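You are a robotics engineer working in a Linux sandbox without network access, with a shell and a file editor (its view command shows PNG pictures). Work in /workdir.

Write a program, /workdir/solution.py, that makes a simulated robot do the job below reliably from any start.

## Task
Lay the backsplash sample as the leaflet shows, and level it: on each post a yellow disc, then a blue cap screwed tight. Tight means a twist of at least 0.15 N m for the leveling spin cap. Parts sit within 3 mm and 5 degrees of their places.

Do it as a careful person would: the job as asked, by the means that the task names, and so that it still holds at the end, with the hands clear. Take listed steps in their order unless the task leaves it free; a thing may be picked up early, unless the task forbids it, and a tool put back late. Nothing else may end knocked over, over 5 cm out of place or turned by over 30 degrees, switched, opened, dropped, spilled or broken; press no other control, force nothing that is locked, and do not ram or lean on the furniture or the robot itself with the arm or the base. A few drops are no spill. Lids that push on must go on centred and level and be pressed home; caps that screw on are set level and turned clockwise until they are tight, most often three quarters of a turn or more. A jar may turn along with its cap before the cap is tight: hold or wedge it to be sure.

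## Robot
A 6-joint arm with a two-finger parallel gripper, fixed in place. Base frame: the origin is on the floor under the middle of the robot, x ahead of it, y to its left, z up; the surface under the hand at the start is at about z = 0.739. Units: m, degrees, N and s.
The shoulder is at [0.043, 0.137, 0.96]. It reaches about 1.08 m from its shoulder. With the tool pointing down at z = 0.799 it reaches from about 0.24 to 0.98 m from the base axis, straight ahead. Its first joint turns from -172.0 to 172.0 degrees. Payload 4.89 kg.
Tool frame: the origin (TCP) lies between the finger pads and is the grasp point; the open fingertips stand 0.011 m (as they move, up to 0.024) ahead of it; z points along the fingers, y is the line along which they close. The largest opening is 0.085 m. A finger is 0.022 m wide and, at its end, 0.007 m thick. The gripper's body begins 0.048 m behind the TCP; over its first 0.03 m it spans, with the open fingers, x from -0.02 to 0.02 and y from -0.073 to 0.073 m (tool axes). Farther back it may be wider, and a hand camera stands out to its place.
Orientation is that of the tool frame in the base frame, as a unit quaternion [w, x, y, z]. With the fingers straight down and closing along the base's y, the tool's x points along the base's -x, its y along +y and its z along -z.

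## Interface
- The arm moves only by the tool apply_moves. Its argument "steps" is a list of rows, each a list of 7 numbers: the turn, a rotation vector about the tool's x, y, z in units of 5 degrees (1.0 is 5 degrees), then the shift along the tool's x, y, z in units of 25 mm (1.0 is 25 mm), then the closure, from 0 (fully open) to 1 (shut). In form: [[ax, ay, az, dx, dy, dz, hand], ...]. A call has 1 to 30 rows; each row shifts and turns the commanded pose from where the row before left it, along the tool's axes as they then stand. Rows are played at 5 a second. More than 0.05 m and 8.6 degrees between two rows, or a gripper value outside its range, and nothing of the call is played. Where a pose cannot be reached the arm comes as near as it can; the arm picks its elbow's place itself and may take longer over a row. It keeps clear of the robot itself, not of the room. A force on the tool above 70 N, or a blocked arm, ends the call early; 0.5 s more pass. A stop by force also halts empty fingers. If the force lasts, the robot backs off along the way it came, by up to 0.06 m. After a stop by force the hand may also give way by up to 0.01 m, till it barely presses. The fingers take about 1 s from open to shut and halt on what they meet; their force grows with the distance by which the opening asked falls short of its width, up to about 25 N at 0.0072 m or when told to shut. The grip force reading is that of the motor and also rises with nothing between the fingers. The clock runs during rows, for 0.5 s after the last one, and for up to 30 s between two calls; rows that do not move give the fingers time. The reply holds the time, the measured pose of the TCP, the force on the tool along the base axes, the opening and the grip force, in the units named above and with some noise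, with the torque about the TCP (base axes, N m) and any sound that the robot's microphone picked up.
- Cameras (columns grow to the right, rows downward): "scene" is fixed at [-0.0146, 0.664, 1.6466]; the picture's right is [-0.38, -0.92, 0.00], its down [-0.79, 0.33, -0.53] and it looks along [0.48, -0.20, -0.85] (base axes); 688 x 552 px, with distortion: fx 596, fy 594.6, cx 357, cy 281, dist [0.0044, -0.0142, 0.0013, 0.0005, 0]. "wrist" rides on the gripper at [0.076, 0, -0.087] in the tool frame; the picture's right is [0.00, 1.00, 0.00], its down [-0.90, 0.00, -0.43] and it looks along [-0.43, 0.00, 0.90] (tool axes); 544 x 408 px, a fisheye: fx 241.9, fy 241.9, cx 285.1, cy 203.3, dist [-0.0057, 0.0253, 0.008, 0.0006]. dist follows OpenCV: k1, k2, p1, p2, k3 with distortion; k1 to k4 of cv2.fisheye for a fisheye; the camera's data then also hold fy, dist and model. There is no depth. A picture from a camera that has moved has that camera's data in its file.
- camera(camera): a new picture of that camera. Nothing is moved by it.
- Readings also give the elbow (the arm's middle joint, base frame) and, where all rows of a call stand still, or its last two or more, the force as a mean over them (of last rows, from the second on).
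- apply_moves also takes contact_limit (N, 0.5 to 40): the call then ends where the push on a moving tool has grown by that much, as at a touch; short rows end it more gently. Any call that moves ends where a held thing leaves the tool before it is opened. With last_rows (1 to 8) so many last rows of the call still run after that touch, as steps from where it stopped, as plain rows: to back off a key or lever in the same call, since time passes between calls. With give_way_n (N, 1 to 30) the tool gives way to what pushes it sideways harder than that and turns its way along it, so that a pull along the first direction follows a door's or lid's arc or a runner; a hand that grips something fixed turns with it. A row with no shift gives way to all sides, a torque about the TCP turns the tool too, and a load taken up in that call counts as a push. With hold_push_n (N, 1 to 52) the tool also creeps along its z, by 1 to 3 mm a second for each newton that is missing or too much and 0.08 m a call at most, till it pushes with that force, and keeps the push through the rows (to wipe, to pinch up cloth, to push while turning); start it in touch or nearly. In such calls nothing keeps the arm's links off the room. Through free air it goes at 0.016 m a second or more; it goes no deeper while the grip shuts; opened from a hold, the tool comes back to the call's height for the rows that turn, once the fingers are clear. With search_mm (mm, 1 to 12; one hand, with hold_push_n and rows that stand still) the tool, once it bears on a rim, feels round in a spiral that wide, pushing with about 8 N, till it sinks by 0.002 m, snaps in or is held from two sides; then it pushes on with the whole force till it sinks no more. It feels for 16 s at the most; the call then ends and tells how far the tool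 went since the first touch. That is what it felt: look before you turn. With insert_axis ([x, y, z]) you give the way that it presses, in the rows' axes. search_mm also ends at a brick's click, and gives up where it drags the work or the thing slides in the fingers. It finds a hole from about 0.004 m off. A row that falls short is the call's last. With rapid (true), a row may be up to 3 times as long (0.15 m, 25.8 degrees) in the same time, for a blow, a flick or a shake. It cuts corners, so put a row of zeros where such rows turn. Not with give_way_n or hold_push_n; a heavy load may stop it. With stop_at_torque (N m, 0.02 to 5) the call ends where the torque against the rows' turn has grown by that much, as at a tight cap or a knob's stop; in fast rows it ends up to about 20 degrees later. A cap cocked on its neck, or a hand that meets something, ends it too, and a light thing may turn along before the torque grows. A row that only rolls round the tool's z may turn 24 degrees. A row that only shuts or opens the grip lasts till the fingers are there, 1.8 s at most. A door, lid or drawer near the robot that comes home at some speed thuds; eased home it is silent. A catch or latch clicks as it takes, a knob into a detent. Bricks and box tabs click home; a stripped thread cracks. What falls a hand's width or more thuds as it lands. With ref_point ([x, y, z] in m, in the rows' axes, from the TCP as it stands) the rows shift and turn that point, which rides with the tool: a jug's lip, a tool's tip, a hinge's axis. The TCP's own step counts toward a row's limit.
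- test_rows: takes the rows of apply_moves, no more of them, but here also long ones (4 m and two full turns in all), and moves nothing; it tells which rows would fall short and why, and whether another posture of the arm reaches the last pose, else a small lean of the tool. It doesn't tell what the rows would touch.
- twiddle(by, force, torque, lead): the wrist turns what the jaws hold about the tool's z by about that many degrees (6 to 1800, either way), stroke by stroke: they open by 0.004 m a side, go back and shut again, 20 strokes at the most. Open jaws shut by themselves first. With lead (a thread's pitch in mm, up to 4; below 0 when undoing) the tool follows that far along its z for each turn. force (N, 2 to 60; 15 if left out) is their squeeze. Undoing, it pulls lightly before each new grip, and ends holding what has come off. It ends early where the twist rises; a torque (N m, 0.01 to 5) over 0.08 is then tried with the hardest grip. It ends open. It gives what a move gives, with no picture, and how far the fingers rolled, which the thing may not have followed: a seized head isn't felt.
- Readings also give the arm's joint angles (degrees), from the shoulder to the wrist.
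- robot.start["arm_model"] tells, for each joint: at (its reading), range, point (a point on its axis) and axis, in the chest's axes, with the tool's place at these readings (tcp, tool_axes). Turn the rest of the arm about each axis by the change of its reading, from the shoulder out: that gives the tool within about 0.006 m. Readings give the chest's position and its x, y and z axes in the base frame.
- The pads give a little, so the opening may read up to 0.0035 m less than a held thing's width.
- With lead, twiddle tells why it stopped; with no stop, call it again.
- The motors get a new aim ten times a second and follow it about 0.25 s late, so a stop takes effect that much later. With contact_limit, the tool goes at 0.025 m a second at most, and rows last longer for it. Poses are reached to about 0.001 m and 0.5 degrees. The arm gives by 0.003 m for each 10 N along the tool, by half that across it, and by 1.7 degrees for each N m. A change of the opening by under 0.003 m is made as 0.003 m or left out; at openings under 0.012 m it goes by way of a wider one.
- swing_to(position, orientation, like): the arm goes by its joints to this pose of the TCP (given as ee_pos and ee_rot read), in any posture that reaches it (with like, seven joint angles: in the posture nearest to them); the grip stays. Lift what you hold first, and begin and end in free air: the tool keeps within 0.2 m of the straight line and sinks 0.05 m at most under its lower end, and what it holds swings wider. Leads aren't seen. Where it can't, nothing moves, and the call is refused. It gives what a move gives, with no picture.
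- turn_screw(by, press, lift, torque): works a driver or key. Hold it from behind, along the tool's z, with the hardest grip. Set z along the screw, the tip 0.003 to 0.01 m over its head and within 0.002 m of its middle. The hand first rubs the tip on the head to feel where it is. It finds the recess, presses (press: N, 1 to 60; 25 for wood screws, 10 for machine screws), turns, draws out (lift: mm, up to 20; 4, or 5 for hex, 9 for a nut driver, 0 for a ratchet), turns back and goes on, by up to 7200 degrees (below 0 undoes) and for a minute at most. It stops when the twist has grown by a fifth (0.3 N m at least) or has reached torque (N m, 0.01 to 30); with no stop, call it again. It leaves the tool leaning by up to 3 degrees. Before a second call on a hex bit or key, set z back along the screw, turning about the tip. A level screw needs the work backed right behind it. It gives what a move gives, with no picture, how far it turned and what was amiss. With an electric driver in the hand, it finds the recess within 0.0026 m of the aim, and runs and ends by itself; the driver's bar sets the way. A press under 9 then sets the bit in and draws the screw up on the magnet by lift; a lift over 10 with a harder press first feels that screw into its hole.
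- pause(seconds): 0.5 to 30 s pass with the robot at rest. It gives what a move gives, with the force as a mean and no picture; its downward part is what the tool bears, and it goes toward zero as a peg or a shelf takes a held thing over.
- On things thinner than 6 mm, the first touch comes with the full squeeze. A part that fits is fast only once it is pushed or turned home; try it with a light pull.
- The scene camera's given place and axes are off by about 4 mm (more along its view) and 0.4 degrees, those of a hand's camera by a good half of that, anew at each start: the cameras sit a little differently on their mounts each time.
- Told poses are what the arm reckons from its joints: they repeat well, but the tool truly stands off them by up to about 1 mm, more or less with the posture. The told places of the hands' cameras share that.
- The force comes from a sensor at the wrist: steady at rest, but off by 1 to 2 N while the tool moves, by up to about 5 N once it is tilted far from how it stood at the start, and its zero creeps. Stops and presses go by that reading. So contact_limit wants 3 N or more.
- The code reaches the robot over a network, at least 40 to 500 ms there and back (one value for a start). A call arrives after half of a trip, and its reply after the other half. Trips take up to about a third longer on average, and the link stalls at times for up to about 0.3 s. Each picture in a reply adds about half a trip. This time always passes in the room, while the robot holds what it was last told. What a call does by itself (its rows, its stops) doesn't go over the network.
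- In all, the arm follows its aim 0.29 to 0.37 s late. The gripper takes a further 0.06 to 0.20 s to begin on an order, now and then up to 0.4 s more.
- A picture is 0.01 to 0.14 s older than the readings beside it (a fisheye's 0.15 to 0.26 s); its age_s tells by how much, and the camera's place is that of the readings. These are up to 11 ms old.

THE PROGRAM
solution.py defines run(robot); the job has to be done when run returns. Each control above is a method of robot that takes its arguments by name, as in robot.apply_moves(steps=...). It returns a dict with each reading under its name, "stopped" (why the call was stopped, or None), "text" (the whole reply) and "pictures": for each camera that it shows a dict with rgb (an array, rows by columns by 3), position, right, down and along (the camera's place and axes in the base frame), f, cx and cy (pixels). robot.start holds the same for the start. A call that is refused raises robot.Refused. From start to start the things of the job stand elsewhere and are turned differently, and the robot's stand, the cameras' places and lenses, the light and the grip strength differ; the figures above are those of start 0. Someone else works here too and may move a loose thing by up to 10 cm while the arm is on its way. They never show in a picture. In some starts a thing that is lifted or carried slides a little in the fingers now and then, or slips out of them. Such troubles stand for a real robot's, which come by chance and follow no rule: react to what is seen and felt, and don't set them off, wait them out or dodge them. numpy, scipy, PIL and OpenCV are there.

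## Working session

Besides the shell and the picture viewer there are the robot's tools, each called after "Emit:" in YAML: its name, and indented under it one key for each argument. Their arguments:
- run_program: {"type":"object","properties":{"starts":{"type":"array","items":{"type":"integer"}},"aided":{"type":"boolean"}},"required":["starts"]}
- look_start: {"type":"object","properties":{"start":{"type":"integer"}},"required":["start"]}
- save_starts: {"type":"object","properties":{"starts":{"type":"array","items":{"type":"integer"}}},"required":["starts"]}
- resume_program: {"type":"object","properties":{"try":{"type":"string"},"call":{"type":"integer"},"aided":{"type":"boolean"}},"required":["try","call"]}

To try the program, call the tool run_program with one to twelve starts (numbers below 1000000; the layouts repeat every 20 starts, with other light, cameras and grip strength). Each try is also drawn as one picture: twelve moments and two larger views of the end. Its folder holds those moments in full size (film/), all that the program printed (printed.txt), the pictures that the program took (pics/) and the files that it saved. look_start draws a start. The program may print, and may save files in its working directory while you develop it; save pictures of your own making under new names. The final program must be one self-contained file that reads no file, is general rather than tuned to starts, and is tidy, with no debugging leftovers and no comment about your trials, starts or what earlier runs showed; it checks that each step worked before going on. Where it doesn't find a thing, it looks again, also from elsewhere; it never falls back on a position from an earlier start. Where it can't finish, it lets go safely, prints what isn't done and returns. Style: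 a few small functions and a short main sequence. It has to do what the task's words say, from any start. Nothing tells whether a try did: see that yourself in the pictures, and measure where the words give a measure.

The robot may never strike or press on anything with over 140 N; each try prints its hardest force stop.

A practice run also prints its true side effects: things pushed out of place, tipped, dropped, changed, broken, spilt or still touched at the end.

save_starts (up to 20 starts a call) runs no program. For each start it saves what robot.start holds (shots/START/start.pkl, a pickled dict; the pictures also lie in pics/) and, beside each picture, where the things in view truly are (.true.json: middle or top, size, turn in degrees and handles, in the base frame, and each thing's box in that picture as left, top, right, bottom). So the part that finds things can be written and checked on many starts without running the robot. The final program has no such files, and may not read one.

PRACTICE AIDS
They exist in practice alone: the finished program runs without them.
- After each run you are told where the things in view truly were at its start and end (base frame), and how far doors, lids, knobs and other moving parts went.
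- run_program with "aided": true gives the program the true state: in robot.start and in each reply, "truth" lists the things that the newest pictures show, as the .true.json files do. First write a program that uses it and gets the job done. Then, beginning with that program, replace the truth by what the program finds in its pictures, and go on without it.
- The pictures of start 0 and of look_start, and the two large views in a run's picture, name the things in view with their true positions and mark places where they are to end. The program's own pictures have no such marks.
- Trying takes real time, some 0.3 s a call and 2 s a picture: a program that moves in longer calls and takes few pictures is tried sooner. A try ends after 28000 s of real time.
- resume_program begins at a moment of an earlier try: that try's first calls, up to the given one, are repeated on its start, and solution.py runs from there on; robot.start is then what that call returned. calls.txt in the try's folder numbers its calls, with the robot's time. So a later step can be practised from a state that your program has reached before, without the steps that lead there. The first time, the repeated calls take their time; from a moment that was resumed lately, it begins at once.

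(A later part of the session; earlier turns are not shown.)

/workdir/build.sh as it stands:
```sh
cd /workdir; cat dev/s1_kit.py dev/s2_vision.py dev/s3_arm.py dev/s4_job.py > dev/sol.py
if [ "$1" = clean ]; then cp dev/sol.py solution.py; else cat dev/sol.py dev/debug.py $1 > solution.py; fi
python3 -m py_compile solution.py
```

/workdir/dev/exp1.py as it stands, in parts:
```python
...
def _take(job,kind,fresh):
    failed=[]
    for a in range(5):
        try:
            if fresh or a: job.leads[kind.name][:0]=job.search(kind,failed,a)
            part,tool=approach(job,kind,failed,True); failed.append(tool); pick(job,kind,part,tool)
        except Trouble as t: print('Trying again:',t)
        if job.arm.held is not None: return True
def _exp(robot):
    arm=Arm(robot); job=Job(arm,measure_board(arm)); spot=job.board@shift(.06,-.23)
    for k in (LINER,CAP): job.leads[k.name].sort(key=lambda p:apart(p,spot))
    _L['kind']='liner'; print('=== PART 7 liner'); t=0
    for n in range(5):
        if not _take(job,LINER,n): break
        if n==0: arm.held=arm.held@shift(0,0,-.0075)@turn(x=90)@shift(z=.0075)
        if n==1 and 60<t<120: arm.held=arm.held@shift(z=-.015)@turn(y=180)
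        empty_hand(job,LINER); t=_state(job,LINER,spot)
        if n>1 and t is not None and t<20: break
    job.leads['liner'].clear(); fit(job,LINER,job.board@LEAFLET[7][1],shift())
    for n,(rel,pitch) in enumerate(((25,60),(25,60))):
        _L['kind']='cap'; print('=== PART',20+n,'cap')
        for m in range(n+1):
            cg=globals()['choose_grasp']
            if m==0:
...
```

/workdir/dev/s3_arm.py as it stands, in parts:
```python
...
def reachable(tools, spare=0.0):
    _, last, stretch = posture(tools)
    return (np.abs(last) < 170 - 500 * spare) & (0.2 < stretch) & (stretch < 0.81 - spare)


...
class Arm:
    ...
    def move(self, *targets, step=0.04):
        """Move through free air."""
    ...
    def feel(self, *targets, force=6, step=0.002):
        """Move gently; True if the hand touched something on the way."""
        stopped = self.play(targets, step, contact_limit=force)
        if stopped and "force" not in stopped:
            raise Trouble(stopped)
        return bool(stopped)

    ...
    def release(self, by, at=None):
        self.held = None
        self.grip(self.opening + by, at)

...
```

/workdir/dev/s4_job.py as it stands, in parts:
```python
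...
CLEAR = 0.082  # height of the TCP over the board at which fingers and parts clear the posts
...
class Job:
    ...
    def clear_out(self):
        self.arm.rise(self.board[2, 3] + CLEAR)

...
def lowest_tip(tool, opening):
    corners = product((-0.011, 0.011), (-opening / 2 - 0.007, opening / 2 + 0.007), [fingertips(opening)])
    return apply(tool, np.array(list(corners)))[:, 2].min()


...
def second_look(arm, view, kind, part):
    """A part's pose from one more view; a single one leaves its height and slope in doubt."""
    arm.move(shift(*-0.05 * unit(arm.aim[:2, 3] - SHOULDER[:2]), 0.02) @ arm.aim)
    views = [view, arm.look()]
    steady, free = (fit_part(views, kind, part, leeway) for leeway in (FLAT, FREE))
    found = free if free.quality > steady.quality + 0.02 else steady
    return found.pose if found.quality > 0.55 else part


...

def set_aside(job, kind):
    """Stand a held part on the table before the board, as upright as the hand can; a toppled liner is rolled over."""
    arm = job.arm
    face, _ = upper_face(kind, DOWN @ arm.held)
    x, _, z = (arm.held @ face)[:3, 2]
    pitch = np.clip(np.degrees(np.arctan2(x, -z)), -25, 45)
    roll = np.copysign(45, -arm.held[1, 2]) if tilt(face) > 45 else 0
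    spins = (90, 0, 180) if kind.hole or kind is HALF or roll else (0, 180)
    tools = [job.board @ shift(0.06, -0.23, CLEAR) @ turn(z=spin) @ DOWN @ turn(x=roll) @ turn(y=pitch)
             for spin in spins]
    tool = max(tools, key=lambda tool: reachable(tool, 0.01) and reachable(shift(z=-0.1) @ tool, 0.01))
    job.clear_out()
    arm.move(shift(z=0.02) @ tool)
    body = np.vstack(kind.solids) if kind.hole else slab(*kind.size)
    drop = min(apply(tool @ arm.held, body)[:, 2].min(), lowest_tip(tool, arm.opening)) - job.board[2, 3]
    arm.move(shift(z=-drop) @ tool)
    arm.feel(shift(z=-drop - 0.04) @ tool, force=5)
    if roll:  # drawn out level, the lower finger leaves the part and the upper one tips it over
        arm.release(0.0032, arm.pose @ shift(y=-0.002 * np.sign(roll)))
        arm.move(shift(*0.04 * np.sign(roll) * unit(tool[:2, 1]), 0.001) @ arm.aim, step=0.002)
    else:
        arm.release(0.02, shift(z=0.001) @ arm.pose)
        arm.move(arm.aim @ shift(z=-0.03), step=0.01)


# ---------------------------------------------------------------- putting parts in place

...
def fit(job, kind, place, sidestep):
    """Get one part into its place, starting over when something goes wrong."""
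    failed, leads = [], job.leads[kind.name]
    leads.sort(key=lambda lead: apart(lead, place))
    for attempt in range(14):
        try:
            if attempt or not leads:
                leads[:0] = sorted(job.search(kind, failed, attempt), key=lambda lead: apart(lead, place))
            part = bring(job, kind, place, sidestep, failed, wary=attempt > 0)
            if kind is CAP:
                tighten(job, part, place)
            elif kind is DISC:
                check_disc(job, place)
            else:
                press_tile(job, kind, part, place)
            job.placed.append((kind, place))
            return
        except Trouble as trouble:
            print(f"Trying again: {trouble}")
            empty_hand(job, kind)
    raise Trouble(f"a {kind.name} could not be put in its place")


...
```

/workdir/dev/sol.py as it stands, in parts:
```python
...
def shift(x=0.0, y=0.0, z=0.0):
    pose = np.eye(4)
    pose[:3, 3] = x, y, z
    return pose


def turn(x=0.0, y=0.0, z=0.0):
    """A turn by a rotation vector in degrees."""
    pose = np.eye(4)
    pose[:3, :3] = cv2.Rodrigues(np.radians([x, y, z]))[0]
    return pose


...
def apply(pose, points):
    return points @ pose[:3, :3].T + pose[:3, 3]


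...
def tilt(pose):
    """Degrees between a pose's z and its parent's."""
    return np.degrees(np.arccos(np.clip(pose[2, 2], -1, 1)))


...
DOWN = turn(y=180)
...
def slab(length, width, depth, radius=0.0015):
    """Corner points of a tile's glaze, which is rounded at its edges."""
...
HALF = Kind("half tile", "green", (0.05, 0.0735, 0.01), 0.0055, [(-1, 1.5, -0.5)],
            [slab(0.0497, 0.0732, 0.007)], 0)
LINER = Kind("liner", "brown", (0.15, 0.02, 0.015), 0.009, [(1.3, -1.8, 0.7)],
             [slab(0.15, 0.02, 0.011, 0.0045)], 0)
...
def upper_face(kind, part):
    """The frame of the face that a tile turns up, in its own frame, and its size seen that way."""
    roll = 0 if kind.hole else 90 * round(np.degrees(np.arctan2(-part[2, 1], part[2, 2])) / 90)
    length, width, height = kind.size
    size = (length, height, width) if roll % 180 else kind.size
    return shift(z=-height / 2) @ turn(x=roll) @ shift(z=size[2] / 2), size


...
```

Emit:
run_program:
  starts: [30,33,8,12]
  aided: true

```text
start 30: the program ran to its end; ended at 481 s after 249 calls; force stops 0; side effects: none; picture: runs/015_start30/film.png
truly, at the start (base frame, m): slim white tile middle [0.207, 0.567, 0.76], turned -50.0 degrees; slim white tile middle [0.57, 0.14, 0.76], turned -50.0 degrees; green half tile middle [0.672, 0.267, 0.76], turned -50.0 degrees; slim green tile middle [0.268, 0.618, 0.76], turned -50.0 degrees; green half tile middle [0.733, 0.318, 0.76], turned -50.0 degrees; slim white tile middle [0.329, 0.67, 0.76], turned -50.0 degrees; slim white tile middle [0.63, 0.192, 0.76], turned -50.0 degrees; brown liner tile middle [0.378, 0.712, 0.762], turned -50.0 degrees; brown liner tile middle [0.416, 0.745, 0.762], turned -50.0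 degrees; glaze shield disc middle [0.137, 0.672, 0.757], turned -50.0 degrees; glaze shield disc middle [0.194, 0.72, 0.757], turned -50.0 degrees; glaze shield disc middle [0.251, 0.769, 0.757], turned -50.0 degrees; glaze shield disc middle [0.309, 0.817, 0.757], turned -50.0 degrees; leveling spin cap middle [0.674, 0.016, 0.753], turned -166.0 degrees; leveling spin cap middle [0.744, 0.107, 0.758], turned 37.0 degrees; leveling spin cap middle [0.871, 0.204, 0.758], turned 20.0 degrees
truly, at the end (base frame, m): slim white tile middle [0.207, 0.567, 0.76], turned -50.0 degrees; slim white tile middle [0.57, 0.14, 0.76], turned -50.0 degrees; green half tile middle [0.672, 0.267, 0.76], turned -50.0 degrees; slim green tile middle [0.268, 0.618, 0.76], turned -50.0 degrees; green half tile middle [0.733, 0.318, 0.76], turned -50.0 degrees; slim white tile middle [0.329, 0.67, 0.76], turned -50.0 degrees; slim white tile middle [0.63, 0.192, 0.76], turned -50.0 degrees; brown liner tile middle [0.461, 0.516, 0.766], turned -49.0 degrees; brown liner tile middle [0.416, 0.745, 0.762], turned -50.0 degrees; glaze shield disc middle [0.137, 0.672, 0.757], turned -50.0 degrees; glaze shield disc middle [0.194, 0.72, 0.757], turned -50.0 degrees; glaze shield disc middle [0.251, 0.769, 0.757], turned -50.0 degrees; glaze shield disc middle [0.309, 0.817, 0.757], turned -50.0 degrees; leveling spin cap middle [0.347, 0.469, 0.796], turned -31.0 degrees; leveling spin cap middle [0.437, 0.445, 0.796], turned 164.0 degrees; leveling spin cap middle [0.871, 0.204, 0.758], turned 20.0 degrees
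                                                                                                                                                                                                                                                                                                                                                                                                                                                                                                                                                                                                                                                                                                                                                                                                                                                                                                                                                                                                                                                                                                                                                                                                                                                                                                                                                                                                                                                                                                                                                                                                                                                                                                                                                                                                                                                                                                                                                                                                                                                                                                                                                                                                                                                                                                                                                                                                                                                                                                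                                                                                  real 530 s cpu 43

start 33: the program ran to its end; ended at 365 s after 229 calls; force stops 0; side effects: none; picture: runs/015_start33/film.png
truly, at the start (base frame, m): slim white tile middle [0.214, 0.575, 0.767], turned -45.0 degrees; slim white tile middle [0.613, 0.182, 0.767], turned -45.0 degrees; green half tile middle [0.704, 0.317, 0.767], turned -45.0 degrees; slim green tile middle [0.271, 0.632, 0.767], turned -45.0 degrees; green half tile middle [0.76, 0.374, 0.767], turned -45.0 degrees; slim white tile middle [0.327, 0.689, 0.767], turned -45.0 degrees; slim white tile middle [0.669, 0.239, 0.767], turned -45.0 degrees; brown liner tile middle [0.372, 0.736, 0.769], turned -45.0 degrees; brown liner tile middle [0.407, 0.771, 0.769], turned -45.0 degrees; glaze shield disc middle [0.136, 0.674, 0.764], turned -45.0 degrees; glaze shield disc middle [0.189, 0.727, 0.764], turned -45.0 degrees; glaze shield disc middle [0.241, 0.781, 0.764], turned -45.0 degrees; glaze shield disc middle [0.294, 0.834, 0.764], turned -45.0 degrees; leveling spin cap middle [0.63, 0.052, 0.753], turned 137.0 degrees; leveling spin cap middle [0.845, 0.232, 0.765], turned 63.0 degrees; leveling spin cap middle [0.881, 0.33, 0.765], turned 40.0 degrees
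truly, at the end (base frame, m): slim white tile middle [0.214, 0.575, 0.767], turned -45.0 degrees; slim white tile middle [0.613, 0.182, 0.767], turned -45.0 degrees; green half tile middle [0.704, 0.317, 0.767], turned -45.0 degrees; slim green tile middle [0.271, 0.632, 0.767], turned -45.0 degrees; green half tile middle [0.76, 0.374, 0.767], turned -45.0 degrees; slim white tile middle [0.327, 0.689, 0.767], turned -45.0 degrees; slim white tile middle [0.669, 0.239, 0.767], turned -45.0 degrees; brown liner tile middle [0.472, 0.548, 0.773], turned -44.0 degrees; brown liner tile middle [0.407, 0.771, 0.769], turned -45.0 degrees; glaze shield disc middle [0.136, 0.674, 0.764], turned -45.0 degrees; glaze shield disc middle [0.189, 0.727, 0.764], turned -45.0 degrees; glaze shield disc middle [0.241, 0.781, 0.764], turned -45.0 degrees; glaze shield disc middle [0.294, 0.834, 0.764], turned -45.0 degrees; leveling spin cap middle [0.363, 0.491, 0.803], turned -87.0 degrees; leveling spin cap middle [0.845, 0.232, 0.765], turned 63.0 degrees; leveling spin cap middle [0.881, 0.33, 0.765], turned 40.0 degrees
                                                                                                                                                                                                                                                                                                                                                                                                                                                                                                                                                                                                                                                                                                                                                                                                                                                                                                                                                                                                                                                                                                                                                                                                                                                                                                                  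                                                                                                                                                                                                                                                                                                                                                                                                                                                                                                                                                                                                                                                                                                                                                                                                                                                                                                                                                                                                                                                                                                                                                                                                                                                                real 433 s cpu 22

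start 8: the program ran to its end; ended at 380 s after 232 calls; force stops 0; side effects: none; picture: runs/015_start8/film.png
truly, at the start (base frame, m): slim white tile middle [0.087, 0.597, 0.759], turned -39.0 degrees; slim white tile middle [0.524, 0.247, 0.759], turned -39.0 degrees; green half tile middle [0.601, 0.391, 0.759], turned -39.0 degrees; slim green tile middle [0.137, 0.66, 0.759], turned -39.0 degrees; green half tile middle [0.651, 0.453, 0.759], turned -39.0 degrees; slim white tile middle [0.187, 0.722, 0.759], turned -39.0 degrees; slim white tile middle [0.574, 0.31, 0.759], turned -39.0 degrees; brown liner tile middle [0.228, 0.773, 0.761], turned -39.0 degrees; brown liner tile middle [0.259, 0.812, 0.761], turned -39.0 degrees; glaze shield disc middle [-0.001, 0.687, 0.756], turned -39.0 degrees; glaze shield disc middle [0.046, 0.746, 0.756], turned -39.0 degrees; glaze shield disc middle [0.092, 0.804, 0.756], turned -39.0 degrees; glaze shield disc middle [0.139, 0.863, 0.756], turned -39.0 degrees; leveling spin cap middle [0.614, 0.109, 0.751], turned -83.0 degrees; leveling spin cap middle [0.708, 0.376, 0.757], turned -121.0 degrees; leveling spin cap middle [0.835, 0.386, 0.753], turned 103.0 degrees
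truly, at the end (base frame, m): slim white tile middle [0.087, 0.597, 0.759], turned -39.0 degrees; slim white tile middle [0.524, 0.247, 0.759], turned -39.0 degrees; green half tile middle [0.601, 0.391, 0.759], turned -39.0 degrees; slim green tile middle [0.137, 0.66, 0.759], turned -39.0 degrees; green half tile middle [0.651, 0.453, 0.759], turned -39.0 degrees; slim white tile middle [0.187, 0.722, 0.759], turned -39.0 degrees; slim white tile middle [0.574, 0.31, 0.759], turned -39.0 degrees; brown liner tile middle [0.346, 0.597, 0.765], turned -39.0 degrees; brown liner tile middle [0.259, 0.812, 0.761], turned -39.0 degrees; glaze shield disc middle [-0.001, 0.687, 0.756], turned -39.0 degrees; glaze shield disc middle [0.046, 0.746, 0.756], turned -39.0 degrees; glaze shield disc middle [0.092, 0.804, 0.756], turned -39.0 degrees; glaze shield disc middle [0.139, 0.863, 0.756], turned -39.0 degrees; leveling spin cap middle [0.243, 0.528, 0.795], turned 139.0 degrees; leveling spin cap middle [0.336, 0.522, 0.795], turned -2.0 degrees; leveling spin cap middle [0.835, 0.386, 0.753], turned 103.0 degrees
                                                                                                                                                                                                                                                                                                                                                                                                                                                                                                                                                                                                                                                                                                                                                                                                                                                                                                                                                                                                                                                                                                                                                                                                                                                                                                                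                                                                                                                                                                                                                                                                                                                                                                                                                                                                                                                                                                                                                                                                                                                                                                                                                                                                                                                                                                                                                                                                                                                                                                                                                                                                  real 444 s cpu 41

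start 12: the program ran to its end; ended at 493 s after 264 calls; force stops 0; side effects: none; picture: runs/015_start12/film.png
truly, at the start (base frame, m): slim white tile middle [0.251, 0.525, 0.759], turned -43.0 degrees; slim white tile middle [0.663, 0.146, 0.759], turned -43.0 degrees; green half tile middle [0.749, 0.284, 0.759], turned -43.0 degrees; slim green tile middle [0.305, 0.584, 0.759], turned -43.0 degrees; green half tile middle [0.804, 0.343, 0.759], turned -43.0 degrees; slim white tile middle [0.359, 0.643, 0.759], turned -43.0 degrees; slim white tile middle [0.717, 0.205, 0.759], turned -43.0 degrees; brown liner tile middle [0.404, 0.691, 0.761], turned -43.0 degrees; brown liner tile middle [0.437, 0.727, 0.761], turned -43.0 degrees; glaze shield disc middle [0.169, 0.621, 0.756], turned -43.0 degrees; glaze shield disc middle [0.22, 0.676, 0.756], turned -43.0 degrees; glaze shield disc middle [0.271, 0.731, 0.756], turned -43.0 degrees; glaze shield disc middle [0.322, 0.786, 0.756], turned -43.0 degrees; leveling spin cap middle [0.707, 0.027, 0.745], turned -49.0 degrees; leveling spin cap middle [0.836, 0.119, 0.757], turned 85.0 degrees; leveling spin cap middle [0.817, 0.235, 0.757], turned -120.0 degrees
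truly, at the end (base frame, m): slim white tile middle [0.251, 0.525, 0.759], turned -43.0 degrees; slim white tile middle [0.663, 0.146, 0.759], turned -43.0 degrees; green half tile middle [0.749, 0.284, 0.759], turned -43.0 degrees; slim green tile middle [0.305, 0.584, 0.759], turned -43.0 degrees; green half tile middle [0.804, 0.343, 0.759], turned -43.0 degrees; slim white tile middle [0.359, 0.643, 0.759], turned -43.0 degrees; slim white tile middle [0.717, 0.205, 0.759], turned -43.0 degrees; brown liner tile middle [0.509, 0.506, 0.765], turned -42.0 degrees; brown liner tile middle [0.437, 0.727, 0.761], turned -43.0 degrees; glaze shield disc middle [0.169, 0.621, 0.756], turned -43.0 degrees; glaze shield disc middle [0.22, 0.676, 0.756], turned -43.0 degrees; glaze shield disc middle [0.271, 0.731, 0.756], turned -43.0 degrees; glaze shield disc middle [0.322, 0.786, 0.756], turned -43.0 degrees; leveling spin cap middle [0.402, 0.445, 0.795], turned 106.0 degrees; leveling spin cap middle [0.494, 0.432, 0.795], turned 102.0 degrees; leveling spin cap middle [0.403, 0.184, 0.745], turned -56.0 degrees
                                                                                                                                                                                                                                                                                                                                                                                                                                                                                                                                                                                                                                                                                                                                                                                                                                                                                                                                                                                                                                                                                                                                                                                                                                                                                                               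                                                                                                                                                                                                                                                                                                                                                                                                                                                                                                                                                                                                                                                                                                                                                                                                                                                                                                                                                                                                                                                                                                                                                                                                                                                                   real 573 s cpu 48
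```

```bash
cd /workdir && for s in 30 33 8 12; do echo "--- $s"; grep "=== PART\|STATE\|Trying\|CRASH\|Error\|SECOND\|DONE" runs/015_start$s/printed.txt | sed 's/  */ /g; s/Trying again/T/; s/SECOND \(liner\|cap\) at \[[^]]*\]/2nd/' | cut -c1-110; done
```

```text
--- 30
=== PART 7 liner
 2nd tilt 5.9 ERR [0.2 0.7 1.6] truetilt 0 dyaw 0.3
STATE liner [ 82.1 -229.9 -17.1] tilt 0
T: a place is out of reach
T: a place is out of reach
T: a place is out of reach
T: a place is out of reach
T: a place is out of reach
=== PART 0 liner [-76.5 79.5 15. ] call 69
=== DONE liner at [-76.5 79.5 7.5] tilt 0.0 ERR [1. 0.1 0.6] truetilt 0 dyaw -0.6
=== PART 20 cap
 2nd tilt 26.7 ERR [0.3 0.5 1.3] truetilt 27
T: a place is out of reach
T: a place is out of reach
T: a place is out of reach
T: a place is out of reach
T: a place is out of reach
=== PART 1 cap [-114.8 -38. 36. ] call 124
=== DONE cap at [-114.8 -38. 25. ] tilt 0.0 ERR [ 0.1 0.5 -11.9] truetilt 0
=== PART 21 cap
 2nd tilt 0.0 ERR [0.1 0.8 0.2] truetilt 0
T: a place is out of reach
T: a place is out of reach
T: a place is out of reach
T: a place is out of reach
T: a place is out of reach
T: a place is out of reach
 2nd tilt 0.0 ERR [ 0.2 -0.1 0.2] truetilt 0
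 2nd tilt 0.0 ERR [ 0.1 -0.7 0.1] truetilt 0
 2nd tilt 0.0 ERR [ 0.2 -0.4 -0.1] truetilt 0
T: a place is out of reach
T: a place is out of reach
T: a place is out of reach
 2nd tilt 0.0 ERR [ 0.3 -0.3 -0.3] truetilt 0
 2nd tilt 0.0 ERR [ 0.4 -0.4 0.3] truetilt 0
 2nd tilt 0.0 ERR [0.1 0. 0.3] truetilt 0
T: a place is out of reach
=== PART 2 cap [-38.3 15. 36. ] call 230
=== DONE cap at [-38.3 15. 25. ] tilt 0.0 ERR [ 0. 0.6 -11.9] truetilt 0
--- 33
=== PART 7 liner
 2nd tilt 0.0 ERR [0.6 0.6 0.7] truetilt 0 dyaw 0.5
STATE liner [ 64.4 -230.6 -14.2] tilt 90
 2nd tilt 91.5 ERR [1.1 1.8 1.9] truetilt 90 dyaw 0.1
STATE liner [ 85.6 -232.2 -14.2] tilt 90
 2nd tilt 86.5 ERR [ 0.5 1.6 -1.3] truetilt 90 dyaw 0.3
STATE liner [ 49.6 -231.2 -17.2] tilt 0
=== PART 0 liner [-76.5 79.5 15. ] call 87
=== DONE liner at [-76.5 79.5 7.5] tilt 0.0 ERR [0.7 0.6 0.7] truetilt 0 dyaw 0.5
=== PART 20 cap
 2nd tilt 0.0 ERR [-0.6 0.4 0.9] truetilt 0
T: a place is out of reach
T: a place is out of reach
T: a place is out of reach
T: a place is out of reach
T: a place is out of reach
=== PART 1 cap [-114.8 -38. 36. ] call 141
=== DONE cap at [-114.8 -38. 25. ] tilt 0.0 ERR [ -0.5 0.9 -11.8] truetilt 0
=== PART 21 cap
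 2nd tilt 0.0
T: a place is out of reach
T: a place is out of reach
T: a place is out of reach
T: a place is out of reach
T: a place is out of reach
T: a place is out of reach
 2nd tilt 0.0
T: a place is out of reach
T: a place is out of reach
T: a place is out of reach
T: a place is out of reach
=== PART 2 cap [-38.3 15. 36. ] call 210
=== DONE cap at [-38.3 15. 25. ] tilt 0.0
--- 8
=== PART 7 liner
 2nd tilt 4.3 ERR [-0.5 0. 2.2] truetilt 0 dyaw 0.3
STATE liner [ 83. -229. -17.6] tilt 0
T: a place is out of reach
T: a place is out of reach
T: a place is out of reach
T: a place is out of reach
T: a place is out of reach
=== PART 0 liner [-76.5 79.5 15. ] call 70
=== DONE liner at [-76.5 79.5 7.5] tilt 0.0 ERR [-0.7 0.3 1.1] truetilt 0 dyaw 0.4
=== PART 20 cap
 2nd tilt 22.6 ERR [0.3 1. 0.8] truetilt 23
T: a place is out of reach
T: a place is out of reach
T: a place is out of reach
T: a place is out of reach
T: a place is out of reach
=== PART 1 cap [-114.8 -38. 36. ] call 126
=== DONE cap at [-114.8 -38. 25. ] tilt 0.0 ERR [ -0.1 0.8 -11.4] truetilt 0
=== PART 21 cap
 2nd tilt 0.0 ERR [-0.2 0.4 0.1] truetilt 0
T: a place is out of reach
T: a place is out of reach
T: a place is out of reach
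T: a place is out of reach
T: a place is out of reach
 2nd tilt 0.0 ERR [0.1 1. 0.2] truetilt 0
 2nd tilt 0.0 ERR [-0.1 1.2 0.4] truetilt 0
T: a place is out of reach
T: a place is out of reach
 2nd tilt 0.0 ERR [0.1 1.1 0.4] truetilt 0
T: a place is out of reach
T: a place is out of reach
 2nd tilt 0.0 ERR [0.2 0.8 0.2] truetilt 0
T: a place is out of reach
=== PART 2 cap [-38.3 15. 36. ] call 213
=== DONE cap at [-38.3 15. 25. ] tilt 0.0 ERR [ 0. 0.5 -11.4] truetilt 0
--- 12
=== PART 7 liner
 2nd tilt 1.7 ERR [-0.4 -0.7 1.1] truetilt 0 dyaw 0.4
STATE liner [ 82.6 -230.9 -16.6] tilt 0
 2nd tilt 2.6 ERR [0.1 0. 1.7] truetilt 0 dyaw 0.4
STATE liner [ 59.9 -230. -16.6] tilt 0
 2nd tilt 3.2 ERR [ 0. -0.1 1.1] truetilt 0 dyaw -0.2
STATE liner [ 59.2 -230.6 -16.6] tilt 0
=== PART 0 liner [-76.5 79.5 15. ] call 94
=== DONE liner at [-76.5 79.5 7.5] tilt 0.0 ERR [-0.2 0.1 0.1] truetilt 0 dyaw -0.6
=== PART 20 cap
 2nd tilt 0.0 ERR [ 0.5 -0.5 -1.2] truetilt 0
T: a place is out of reach
T: a place is out of reach
T: a place is out of reach
T: a place is out of reach
T: a place is out of reach
=== PART 1 cap [-114.8 -38. 36. ] call 150
=== DONE cap at [-114.8 -38. 25. ] tilt 0.0 ERR [ -0.3 0.6 -12.4] truetilt 0
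=== PART 21 cap
 2nd tilt 0.0 ERR [ 0.3 0.1 -0.5] truetilt 0
T: a place is out of reach
T: a place is out of reach
T: a place is out of reach
T: a place is out of reach
T: a place is out of reach
T: a place is out of reach
T: a cap is not where it was seen
T: a cap is not where it was seen
 2nd tilt 0.0 ERR [-0.3 -0.5 0.4] truetilt 0
 2nd tilt 0.0 ERR [-0.1 -0.4 -0.8] truetilt 0
STATE cap [ 62.8 -230.1 -12.6] tilt 0
=== PART 2 cap [-38.3 15. 36. ] call 244
=== DONE cap at [-38.3 15. 25. ] tilt 0.0 ERR [ -0.3 0.9 -12.4] truetilt 0
```

```bash
cd /workdir && for s in 30 33 12; do echo "--- $s"; sed -n '/=== PART 7/,/=== PART 0/p' runs/015_start$s/printed.txt | grep "set_aside/feel\|set_aside/rel\|HELD\|STATE\|set_aside/move" | sed 's/  */ /g' | cut -c1-130 | head -21; done; grep -B4 "out of reach" runs/015_start30/printed.txt | cut -c1-140 | head -24
```

```text
--- 30
 HELD [ 0.12 0.51 15.45] zaxis [ 0.23 -0.03] yaw 0.02
 #38 78s empty_hand/set_aside/move [ 60.7 -230.2 101.8] F [0.0, -1.3, -0.6] Tz 0.08 op 0.0204 38.7 
 #39 80s empty_hand/set_aside/move [ 59.9 -229.8 28.4] F [0.0, -1.9, -0.8] Tz 0.14 op 0.0204 38.4 
 #40 83s empty_hand/set_aside/feel [ 60.2 -229.3 4.3] F [0.3, -1.0, 0.2] Tz 0.14 op 0.0204 38.7 STOP stopped in row 15: the force 
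 #41 85s set_aside/release/grip [ 61.1 -230.1 5.4] F [0.5, -1.7, -0.1] Tz 0.09 op 0.0231 0.0 
 #42 90s empty_hand/set_aside/move [ 21.7 -229.5 7.4] F [-0.2, -2.0, 0.1] Tz 0.14 op 0.0231 0.1 
STATE liner [ 82.1 -229.9 -17.1] tilt 0
--- 33
 HELD [-0.68 0.08 15.8 ] zaxis [ 0.09 -0.01] yaw 0.00
 #38 67s empty_hand/set_aside/move [ 59. -230.9 103.1] F [-0.7, 0.1, -2.1] Tz 0.0 op 0.0201 28.5 
 #39 68s empty_hand/set_aside/move [ 59.5 -231. 29.8] F [-0.6, -0.1, -2.0] Tz 0.04 op 0.0201 28.8 
 #40 72s empty_hand/set_aside/feel [ 59.8 -230.4 3.9] F [-1.0, 0.4, -1.0] Tz 0.02 op 0.0201 28.8 STOP stopped in row 16: the force
 #41 74s set_aside/release/grip [ 61. -230.2 5.1] F [-0.4, -0.1, -0.9] Tz 0.02 op 0.0232 0.0 
 #42 79s empty_hand/set_aside/move [ 20.6 -230.1 6.4] F [-0.4, -0.1, -1.1] Tz 0.0 op 0.0232 0.1 
STATE liner [ 64.4 -230.6 -14.2] tilt 90
 HELD [ 0.86 6.87 25.17] zaxis [-0.14 89.86] yaw 0.14
 #59 103s empty_hand/set_aside/move [ 60.1 -229.5 102.1] F [-0.5, -0.2, -2.1] Tz 0.02 op 0.0152 29.3 
 #60 104s empty_hand/set_aside/move [ 60. -230.2 30.1] F [-1.1, 0.0, -1.5] Tz 0.06 op 0.0149 28.2 
 #61 107s empty_hand/set_aside/feel [ 59.4 -230.2 10.1] F [-1.0, 0.4, -2.2] Tz 0.02 op 0.0152 29.0 STOP stopped in row 13: the for
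 #62 109s set_aside/release/grip [ 60.4 -230.9 11. ] F [-0.5, 0.1, -1.2] Tz 0.01 op 0.0183 0.1 
 #63 114s empty_hand/set_aside/move [ 20.6 -230.1 12.5] F [-0.3, -0.4, -1.4] Tz 0.03 op 0.0183 0.0 
STATE liner [ 85.6 -232.2 -14.2] tilt 90
 HELD [ 0.29 6.77 24.91] zaxis [ 0.12 89.88] yaw 0.12
 #80 138s empty_hand/set_aside/move [ 59.8 -229.6 102.5] F [1.1, -0.3, -0.1] Tz 0.07 op 0.0149 28.9 
 #81 139s empty_hand/set_aside/move [ 59.8 -230.6 30.5] F [1.6, 0.2, 0.3] Tz 0.15 op 0.0149 29.1 
 #82 143s empty_hand/set_aside/feel [ 59.8 -230.1 4.2] F [1.0, -0.4, 0.4] Tz 0.06 op 0.0149 28.8 STOP stopped in row 16: the force
 #83 145s set_aside/release/grip [ 58.5 -230. 5.1] F [1.8, -0.9, 0.5] Tz 0.08 op 0.0183 0.5 
 #84 150s empty_hand/set_aside/move [ 98.8 -230.5 7.5] F [0.7, -0.4, 1.1] Tz 0.03 op 0.0183 0.0 
STATE liner [ 49.6 -231.2 -17.2] tilt 0
--- 12
 HELD [ 0.38 -0.22 15.02] zaxis [0.5 0.01] yaw -0.06
 #45 96s empty_hand/set_aside/move [ 60.1 -230. 101.8] F [1.4, 1.3, -3.7] Tz -0.22 op 0.02 28.5 
 #46 97s empty_hand/set_aside/move [ 58.9 -230.9 28.7] F [2.3, 0.9, -2.5] Tz -0.25 op 0.02 29.0 
 #47 101s empty_hand/set_aside/feel [ 59.6 -230.6 5.1] F [2.5, 1.6, -0.9] Tz -0.23 op 0.02 29.1 STOP stopped in row 15: the force 
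 #48 103s set_aside/release/grip [ 60.9 -230.4 6. ] F [1.6, 1.0, -2.3] Tz -0.2 op 0.0232 0.1 
 #49 108s empty_hand/set_aside/move [ 20.2 -230.2 7.8] F [1.9, 0.1, -3.2] Tz -0.17 op 0.0232 0.0 
STATE liner [ 82.6 -230.9 -16.6] tilt 0
 HELD [ 0.41 -0.02 14.81] zaxis [0.17 0. ] yaw 0.11
 #66 139s empty_hand/set_aside/move [ 60.1 -230. 102. ] F [0.4, -0.2, -1.0] Tz 0.01 op 0.02 28.6 
 #67 140s empty_hand/set_aside/move [ 60. -230.2 29.5] F [0.3, 0.4, -1.0] Tz 0.02 op 0.02 28.9 
 #68 144s empty_hand/set_aside/feel [ 60.4 -230. 7.8] F [0.5, 0.2, -0.5] Tz 0.02 op 0.02 28.7 STOP stopped in row 14: the force on
 #69 146s set_aside/release/grip [ 59.5 -229.5 8.8] F [1.0, -0.6, 0.2] Tz 0.0 op 0.0405 0.1 
 #70 147s empty_hand/set_aside/move [ 59.6 -229.6 38.8] F [0.2, 0.3, -0.7] Tz 0.0 op 0.0405 0.0 
STATE liner [ 59.9 -230. -16.6] tilt 0
 HELD [ 0.01 0.03 15.35] zaxis [0.28 0. ] yaw 0.34
 #87 177s empty_hand/set_aside/move [ 59.6 -229.6 102.4] F [0.2, 0.3, -1.4] Tz -0.01 op 0.02 28.9 
 #88 179s empty_hand/set_aside/move [ 59.7 -230.2 30.5] F [0.1, -0.1, -0.7] Tz 0.02 op 0.02 28.5 
 #89 183s empty_hand/set_aside/feel [ 59.9 -229.8 7.6] F [0.6, -0.1, -0.4] Tz 0.05 op 0.02 29.5 STOP stopped in row 15: the force 
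 #90 184s set_aside/release/grip [ 60. -229.9 8.7] F [-0.4, 0.3, -0.1] Tz 0.02 op 0.0405 0.1 
 #91 186s empty_hand/set_aside/move [ 59.9 -230. 38.3] F [0.0, 0.4, -0.6] Tz 0.01 op 0.0405 0.0 
STATE liner [ 59.2 -230.6 -16.6] tilt 0
    GRASP rel 0 lean 0 [ 13.37 -27.38   0.21]
  #48 101s _take/approach/move [  83.  -229.7   55.3] F [-0.1, -0.9, 0.5] Tz 0.0 op 0.0459 0.0  
  view 15 _exp/_take/approach
    fit loose q=0.92 liner at [  81.8 -228.8  -18.8] tilt 0.0 ERR [-0.3  1.1 -1.7] truetilt 0 dyaw -0.0
Trying again: a place is out of reach
--
  #53 112s _take/approach/move [  82.5 -229.8   52.5] F [1.1, -0.1, 1.0] Tz -0.02 op 0.0459 0.0  
  view 17 _exp/_take/approach
    fit loose q=0.92 liner at [  82.  -228.7  -18.8] tilt 0.0 ERR [-0.1  1.2 -1.7] truetilt 0 dyaw -0.0
    fit loose q=0.71 liner at [  83.5 -230.   -26.1] tilt 8.9 ERR [ 1.4 -0.1 -9. ] truetilt 0 dyaw 0.2
Trying again: a place is out of reach
--
    GRASP rel 0 lean 0 [ 13.39 -27.49   0.21]
  #58 122s _take/approach/move [  82.5 -229.7   51.6] F [0.1, -0.6, -0.3] Tz -0.01 op 0.0459 0.0  
  view 19 _exp/_take/approach
    fit loose q=0.93 liner at [  82.  -228.9  -17.8] tilt 0.0 ERR [-0.1  1.  -0.7] truetilt 0 dyaw -0.1
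Trying again: a place is out of reach
--
    GRASP rel 0 lean 0 [ 13.4  -27.46   0.21]
  #63 131s _take/approach/move [  82.4 -229.5   52.4] F [-0.2, -0.1, 0.8] Tz -0.02 op 0.0459 0.0  
  view 21 _exp/_take/approach
    fit loose q=0.93 liner at [  81.7 -228.7  -18.8] tilt 0.0 ERR [-0.4  1.2 -1.7] truetilt 0 dyaw -0.1
Trying again: a place is out of reach
--
```

```bash
cd /workdir && python3 - <<'E'
p='dev/s3_arm.py'; s=open(p).read()
s=s.replace("(0.2 < stretch) &","(0.13 + spare < stretch) &")
open(p,'w').write(s)
p='dev/s4_job.py'; s=open(p).read()
s=s.replace("steady.quality + 0.02","steady.quality + 0.04")
a=s.index('def set_aside('); b=s.index('# ---------------------------------------------------------------- putting parts in place')
s=s[:a]+'''def tip_over(arm, way):
    """Let go of a liner and roll it onto its next face, one fingertip going up and over with it."""
    arm.release(0.026, shift(z=0.001) @ arm.pose)
    arc = ((13, 0), (17, 4), (21, 7), (27, 9), (33, 10), (40, 8))
    arm.move(*[arm.aim @ shift(0, way * y / 1000, -up / 1000) for y, up in arc], step=0.003)


def set_aside(job, kind):
    """Stand a held part on the table before the board, as upright as the hand can."""
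    arm = job.arm
    face, _ = upper_face(kind, DOWN @ arm.held)
    x, _, z = (arm.held @ face)[:3, 2]
    pitch = np.clip(np.degrees(np.arctan2(x, -z)), -25, 45)
    spins = (90, 0, 180) if kind.hole or kind is HALF else (0, 180)
    tools = [job.board @ shift(0.06, -0.23, CLEAR) @ turn(z=spin) @ DOWN @ turn(y=pitch) for spin in spins]
    tool = max(tools, key=lambda tool: reachable(tool, 0.01) and reachable(shift(z=-0.1) @ tool, 0.01))
    job.clear_out()
    arm.move(shift(z=0.02) @ tool)
    body = np.vstack(kind.solids) if kind.hole else slab(*kind.size)
    drop = min(apply(tool @ arm.held, body)[:, 2].min(), lowest_tip(tool, arm.opening)) - job.board[2, 3]
    arm.move(shift(z=-drop) @ tool)
    arm.feel(shift(z=-drop - 0.04) @ tool, force=5)
    if tilt(face) > 45:
        tip_over(arm, np.copysign(1, -arm.held[1, 2]))
    else:
        arm.release(0.02, shift(z=0.001) @ arm.pose)
    arm.move(arm.aim @ shift(z=-0.03), step=0.01)


'''+s[b:]
open(p,'w').write(s)
p='dev/exp1.py'; s=open(p).read()
s=s.replace("""        if n==0: arm.held=""","""        if n<2 and t is not None and t<20: arm.held=""").replace("if n==1 and 60<t<120:","if n==1 and t and 60<t<120:").replace("for n in range(5):\n        if not _take(job,LINER","for n in range(6):\n        if not _take(job,LINER")
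open(p,'w').write(s)
p='dev/debug.py'; s=open(p).read()
open(p,'w').write(s)
E
sh build.sh dev/exp1.py; grep -h "tighten" runs/013_start11/printed.txt | grep "settle\|release" | awk '{for(i=1;i<=NF;i++) if($i=="Tz") printf "%s ", $(i+1)}'; echo;  for s in 2 3 6 9; do grep -h "tighten" runs/014_start$s/printed.txt | grep "settle\|release" | awk '{for(i=1;i<=NF;i++) if($i=="Tz") printf "%s ", $(i+1)}'; echo; done
```

```text
0.02 0.02 0.01 0.01 0.02 0.02 0.03 0.02 0.02 0.01 0.04 0.02 0.03 0.0 0.02 0.01 0.01 0.01 0.01 0.01 0.02 0.02 0.0 0.0 0.02 0.01 0.01 0.02 0.01 0.0 0.0 0.0 0.0 0.01 -0.01 -0.01 0.01 0.0 0.01 0.0 0.02 0.01 -0.01 0.0 0.02 0.02 0.0 0.0 0.0 -0.01 0.01 0.02 0.01 0.0 0.0 0.0 0.01 0.0 0.01 0.01 0.02 0.01 0.0 0.02 0.0 0.0 0.02 0.0 0.01 0.0 0.02 0.01 0.01 0.01 0.01 
-0.01 0.0 0.0 0.0 0.0 0.0 0.0 -0.01 -0.01 -0.01 -0.01 -0.01 0.0 0.0 -0.01 0.0 
0.01 -0.02 0.0 -0.01 -0.01 -0.01 -0.02 0.0 -0.01 -0.01 -0.01 
0.01 0.0 0.0 0.0 0.02 0.0 0.01 0.0 0.0 0.0 0.0 -0.01 0.0 0.0 0.01 
-0.02 0.0 -0.02 -0.01 0.0 -0.01 -0.02 -0.02 -0.03 -0.01 -0.02 -0.01 -0.01 -0.01 -0.01 
```

Emit:
run_program:
  starts: [30,33,8]
  aided: true

```text
start 30: the program ran to its end; ended at 618 s after 314 calls; force stops 0; side effects: none; picture: runs/016_start30/film.png
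truly, at the start (base frame, m): slim white tile middle [0.207, 0.567, 0.76], turned -50.0 degrees; slim white tile middle [0.57, 0.14, 0.76], turned -50.0 degrees; green half tile middle [0.672, 0.267, 0.76], turned -50.0 degrees; slim green tile middle [0.268, 0.618, 0.76], turned -50.0 degrees; green half tile middle [0.733, 0.318, 0.76], turned -50.0 degrees; slim white tile middle [0.329, 0.67, 0.76], turned -50.0 degrees; slim white tile middle [0.63, 0.192, 0.76], turned -50.0 degrees; brown liner tile middle [0.378, 0.712, 0.762], turned -50.0 degrees; brown liner tile middle [0.416, 0.745, 0.762], turned -50.0 degrees; glaze shield disc middle [0.137, 0.672, 0.757], turned -50.0 degrees; glaze shield disc middle [0.194, 0.72, 0.757], turned -50.0 degrees; glaze shield disc middle [0.251, 0.769, 0.757], turned -50.0 degrees; glaze shield disc middle [0.309, 0.817, 0.757], turned -50.0 degrees; leveling spin cap middle [0.674, 0.016, 0.753], turned -166.0 degrees; leveling spin cap middle [0.744, 0.107, 0.758], turned 37.0 degrees; leveling spin cap middle [0.871, 0.204, 0.758], turned 20.0 degrees
truly, at the end (base frame, m): slim white tile middle [0.207, 0.567, 0.76], turned -50.0 degrees; slim white tile middle [0.57, 0.14, 0.76], turned -50.0 degrees; green half tile middle [0.672, 0.267, 0.76], turned -50.0 degrees; slim green tile middle [0.268, 0.618, 0.76], turned -50.0 degrees; green half tile middle [0.733, 0.318, 0.76], turned -50.0 degrees; slim white tile middle [0.329, 0.67, 0.76], turned -50.0 degrees; slim white tile middle [0.63, 0.192, 0.76], turned -50.0 degrees; brown liner tile middle [0.463, 0.517, 0.766], turned -50.0 degrees; brown liner tile middle [0.416, 0.745, 0.762], turned -50.0 degrees; glaze shield disc middle [0.137, 0.672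, 0.757], turned -50.0 degrees; glaze shield disc middle [0.194, 0.72, 0.757], turned -50.0 degrees; glaze shield disc middle [0.251, 0.769, 0.757], turned -50.0 degrees; glaze shield disc middle [0.309, 0.817, 0.757], turned -50.0 degrees; leveling spin cap middle [0.348, 0.47, 0.796], turned -27.0 degrees; leveling spin cap middle [0.438, 0.445, 0.796], turned -157.0 degrees; leveling spin cap middle [0.871, 0.204, 0.758], turned 20.0 degrees
                                                                                                                                                                                                                                                                                                                                                                                                                                                                                                                                                                                                                                                                                                                                                                                                                                                                                                                                                                                                                                                                                                                                                                                                                                                                                                                                                                                                                                                                                                                                                                                                                                                                                                                                                                                                                                                                                                                                                                                                                               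                                                                                                                                                                                                                                                                                                                                                                                                                                                                                                                                                   real 578 s cpu 37

start 33: the program ran to its end; ended at 460 s after 263 calls; force stops 0; side effects: none; picture: runs/016_start33/film.png
truly, at the start (base frame, m): slim white tile middle [0.214, 0.575, 0.767], turned -45.0 degrees; slim white tile middle [0.613, 0.182, 0.767], turned -45.0 degrees; green half tile middle [0.704, 0.317, 0.767], turned -45.0 degrees; slim green tile middle [0.271, 0.632, 0.767], turned -45.0 degrees; green half tile middle [0.76, 0.374, 0.767], turned -45.0 degrees; slim white tile middle [0.327, 0.689, 0.767], turned -45.0 degrees; slim white tile middle [0.669, 0.239, 0.767], turned -45.0 degrees; brown liner tile middle [0.372, 0.736, 0.769], turned -45.0 degrees; brown liner tile middle [0.407, 0.771, 0.769], turned -45.0 degrees; glaze shield disc middle [0.136, 0.674, 0.764], turned -45.0 degrees; glaze shield disc middle [0.189, 0.727, 0.764], turned -45.0 degrees; glaze shield disc middle [0.241, 0.781, 0.764], turned -45.0 degrees; glaze shield disc middle [0.294, 0.834, 0.764], turned -45.0 degrees; leveling spin cap middle [0.63, 0.052, 0.753], turned 137.0 degrees; leveling spin cap middle [0.845, 0.232, 0.765], turned 63.0 degrees; leveling spin cap middle [0.881, 0.33, 0.765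], turned 40.0 degrees
truly, at the end (base frame, m): slim white tile middle [0.214, 0.575, 0.767], turned -45.0 degrees; slim white tile middle [0.613, 0.182, 0.767], turned -45.0 degrees; green half tile middle [0.704, 0.317, 0.767], turned -45.0 degrees; slim green tile middle [0.271, 0.632, 0.767], turned -45.0 degrees; green half tile middle [0.76, 0.374, 0.767], turned -45.0 degrees; slim white tile middle [0.327, 0.689, 0.767], turned -45.0 degrees; slim white tile middle [0.669, 0.239, 0.767], turned -45.0 degrees; brown liner tile middle [0.473, 0.547, 0.773], turned -45.0 degrees; brown liner tile middle [0.407, 0.771, 0.769], turned -45.0 degrees; glaze shield disc middle [0.136, 0.674, 0.764], turned -45.0 degrees; glaze shield disc middle [0.189, 0.727, 0.764], turned -45.0 degrees; glaze shield disc middle [0.241, 0.781, 0.764], turned -45.0 degrees; glaze shield disc middle [0.294, 0.834, 0.764], turned -45.0 degrees; leveling spin cap middle [0.363, 0.491, 0.803], turned -89.0 degrees; leveling spin cap middle [0.845, 0.232, 0.765], turned 63.0 degrees; leveling spin cap middle [0.881, 0.33, 0.765], turned 40.0 degrees
                                                                                                                                                                                                                                                                                                                                                                                                                                                                                                                                                                                                                                                                                                                                                                                                                                                                                                                                                                                                                                                                                                                                                                                                                                                                                           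                                                                                                                                                                                                                                                                                                                                                                                                                                                                                                                                                                                                                                                                                                                                                                                                                                                                                                                                                                                                                                                                                                                                                                                                                                                                                       real 443 s cpu 21

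start 8: the program ran to its end; ended at 449 s after 270 calls; force stops 0; side effects: none; picture: runs/016_start8/film.png
truly, at the start (base frame, m): slim white tile middle [0.087, 0.597, 0.759], turned -39.0 degrees; slim white tile middle [0.524, 0.247, 0.759], turned -39.0 degrees; green half tile middle [0.601, 0.391, 0.759], turned -39.0 degrees; slim green tile middle [0.137, 0.66, 0.759], turned -39.0 degrees; green half tile middle [0.651, 0.453, 0.759], turned -39.0 degrees; slim white tile middle [0.187, 0.722, 0.759], turned -39.0 degrees; slim white tile middle [0.574, 0.31, 0.759], turned -39.0 degrees; brown liner tile middle [0.228, 0.773, 0.761], turned -39.0 degrees; brown liner tile middle [0.259, 0.812, 0.761], turned -39.0 degrees; glaze shield disc middle [-0.001, 0.687, 0.756], turned -39.0 degrees; glaze shield disc middle [0.046, 0.746, 0.756], turned -39.0 degrees; glaze shield disc middle [0.092, 0.804, 0.756], turned -39.0 degrees; glaze shield disc middle [0.139, 0.863, 0.756], turned -39.0 degrees; leveling spin cap middle [0.614, 0.109, 0.751], turned -83.0 degrees; leveling spin cap middle [0.708, 0.376, 0.757], turned -121.0 degrees; leveling spin cap middle [0.835, 0.386, 0.753], turned 103.0 degrees
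truly, at the end (base frame, m): slim white tile middle [0.087, 0.597, 0.759], turned -39.0 degrees; slim white tile middle [0.524, 0.247, 0.759], turned -39.0 degrees; green half tile middle [0.601, 0.391, 0.759], turned -39.0 degrees; slim green tile middle [0.137, 0.66, 0.759], turned -39.0 degrees; green half tile middle [0.651, 0.453, 0.759], turned -39.0 degrees; slim white tile middle [0.187, 0.722, 0.759], turned -39.0 degrees; slim white tile middle [0.574, 0.31, 0.759], turned -39.0 degrees; brown liner tile middle [0.346, 0.596, 0.765], turned -39.0 degrees; brown liner tile middle [0.259, 0.812, 0.761], turned -39.0 degrees; glaze shield disc middle [-0.001, 0.687, 0.756], turned -39.0 degrees; glaze shield disc middle [0.046, 0.746, 0.756], turned -39.0 degrees; glaze shield disc middle [0.092, 0.804, 0.756], turned -39.0 degrees; glaze shield disc middle [0.139, 0.863, 0.756], turned -39.0 degrees; leveling spin cap middle [0.243, 0.528, 0.795], turned 139.0 degrees; leveling spin cap middle [0.337, 0.521, 0.795], turned 93.0 degrees; leveling spin cap middle [0.835, 0.386, 0.753], turned 103.0 degrees
                                                                                                                                                                                                                                                                                                                                                                                                                                                                                                                                                                                                                                                                                                                                                                                                                                                                                                                                                                                                                                                                                                                                                                                                                                                                                                                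                                                                                                                                                                                                                                                                                                                                                                                                                                                                                                                                                                                                                                                                                                                                                                                                                                                                                                                                                                                                                                                                                                                                                                                                                                                                  real 441 s cpu 34
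```

```bash
cd /workdir && for s in 30 33 8; do echo "--- $s"; grep "=== PART\|STATE\|Trying\|CRASH\|Error\|SECOND\|DONE" runs/016_start$s/printed.txt | sed 's/  */ /g; s/Trying again/T/; s/SECOND \(liner\|cap\) at \[[^]]*\]/2nd/' | cut -c1-110 | uniq -c | sed 's/^ *1 //'; done
```

```text
--- 30
=== PART 7 liner
 2nd tilt 0.0 ERR [ 0.1 0.5 -0.3] truetilt 0 dyaw 0.2
STATE liner [ 59.2 -226. -16.9] tilt 0
 2nd tilt 0.0 ERR [0.4 0.5 0.5] truetilt 0 dyaw 0.3
STATE liner [ 58.4 -225.4 -16.9] tilt 0
 2nd tilt 0.0 ERR [0. 0.6 0.8] truetilt 0 dyaw 0.4
STATE liner [ 60.3 -230.9 -16.9] tilt 0
=== PART 0 liner [-76.5 79.5 15. ] call 89
=== DONE liner at [-76.5 79.5 7.5] tilt 0.0 ERR [-0.3 0.1 0.4] truetilt 0 dyaw 0.4
=== PART 20 cap
 2nd tilt 26.4 ERR [0.4 0.3 1.1] truetilt 27
      5 T: a place is out of reach
=== PART 1 cap [-114.7 -38. 36. ] call 143
=== DONE cap at [-114.7 -38. 25. ] tilt 0.0 ERR [ 0.2 0.6 -12.1] truetilt 0
=== PART 21 cap
 2nd tilt 0.0 ERR [0. 0.8 0.1] truetilt 0
      5 T: a place is out of reach
 2nd tilt 0.0 ERR [0.1 0.6 0.2] truetilt 0
 2nd tilt 0.0 ERR [0.2 0.9 0.1] truetilt 0
 2nd tilt 0.0 ERR [0.4 0.5 0.6] truetilt 0
 2nd tilt 0.0 ERR [0.2 1. 0.2] truetilt 0
 2nd tilt 0.0 ERR [0.6 0.7 0.4] truetilt 0
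 2nd tilt 0.0 ERR [ 0.2 0.6 -0.1] truetilt 0
T: a cap is not where it was seen
T: a place is out of reach
 2nd tilt 0.0 ERR [ 0.4 0.5 -0.5] truetilt 0
STATE cap [ 45.2 -228.6 -8.9] tilt 104
=== PART 2 cap [-38.2 15. 36. ] call 250
 2nd tilt 80.8 ERR [1.4 0.3 4.3] truetilt 104
 2nd tilt 106.5 ERR [ 0. 0.9 -1.3] truetilt 104
 2nd tilt 82.0 ERR [1.8 0.6 5.4] truetilt 104
 2nd tilt 106.9 ERR [ 0.3 0.4 -1.3] truetilt 104
 2nd tilt 108.0 ERR [0.7 0.2 5.2] truetilt 104
T: a cap needs a straighter grip
 2nd tilt 0.0 ERR [-0.8 -0.3 0.8] truetilt 0
=== DONE cap at [-38.2 15. 25. ] tilt 0.0 ERR [ -0.5 -0.2 -12.1] truetilt 0
--- 33
=== PART 7 liner
 2nd tilt 4.9 ERR [0.6 0.7 2.3] truetilt 0 dyaw 0.5
STATE liner [ 58.9 -229. -17.1] tilt 0
 2nd tilt 0.0 ERR [0.7 0.7 0.6] truetilt 0 dyaw -0.5
STATE liner [ 59.6 -226.9 -17.1] tilt 0
 2nd tilt 3.3 ERR [0.2 0.6 2.3] truetilt 0 dyaw 0.5
STATE liner [ 59.6 -229.7 -17.1] tilt 0
=== PART 0 liner [-76.5 79.5 15. ] call 89
=== DONE liner at [-76.5 79.5 7.5] tilt 0.0 ERR [-0.6 0.6 0.6] truetilt 0 dyaw 0.5
=== PART 20 cap
 2nd tilt 0.0 ERR [-1.1 0.6 1.6] truetilt 0
      5 T: the arm fell short of its aim
=== PART 1 cap [-114.8 -38. 36. ] call 143
=== DONE cap at [-114.8 -38. 25. ] tilt 0.0 ERR [ 0.2 0.2 -11.9] truetilt 0
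=== PART 21 cap
 2nd tilt 0.0
      5 T: the arm fell short of its aim
 2nd tilt 0.0
STATE none
=== PART 2 cap [-38.3 15. 36. ] call 216
 2nd tilt 111.8
T: a cap needs a straighter grip
T: the arm fell short of its aim
 2nd tilt 0.0
=== DONE cap at [-38.3 15. 25. ] tilt 0.0
--- 8
=== PART 7 liner
 2nd tilt 0.0 ERR [-0.7 0.1 1.2] truetilt 0 dyaw 0.3
STATE liner [ 59.1 -227.7 -17.8] tilt 0
 2nd tilt 0.0 ERR [0.2 0.5 1.2] truetilt 0 dyaw 0.1
STATE liner [ 60.5 -227.9 -17.8] tilt 0
 2nd tilt 0.0 ERR [-0.2 0.8 0.4] truetilt 0 dyaw 0.3
STATE liner [ 60.1 -230.7 -17.8] tilt 0
=== PART 0 liner [-76.5 79.5 15. ] call 89
=== DONE liner at [-76.5 79.5 7.5] tilt 0.0 ERR [0.2 1. 1.3] truetilt 0 dyaw 0.4
=== PART 20 cap
 2nd tilt 21.9 ERR [0.3 1.1 0.9] truetilt 23
      5 T: a place is out of reach
=== PART 1 cap [-114.7 -38. 36. ] call 145
=== DONE cap at [-114.7 -38. 25. ] tilt 0.0 ERR [ -0.7 0.3 -11.2] truetilt 0
=== PART 21 cap
 2nd tilt 0.0 ERR [-0.2 0.6 0.4] truetilt 0
      5 T: a place is out of reach
 2nd tilt 0.0 ERR [0.3 0.1 0.3] truetilt 0
 2nd tilt 0.0 ERR [0.5 0.4 0. ] truetilt 0
STATE cap [ 46.7 -229.9 -8.8] tilt 105
=== PART 2 cap [-38.2 15. 36. ] call 225
 2nd tilt 103.9 ERR [1.7 1. 3.3] truetilt 105
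T: a cap needs a straighter grip
 2nd tilt 0.0 ERR [-0.3 0.6 0.7] truetilt 0
=== DONE cap at [-38.2 15. 25. ] tilt 0.0 ERR [ -1.3 0.7 -11.2] truetilt 0
```

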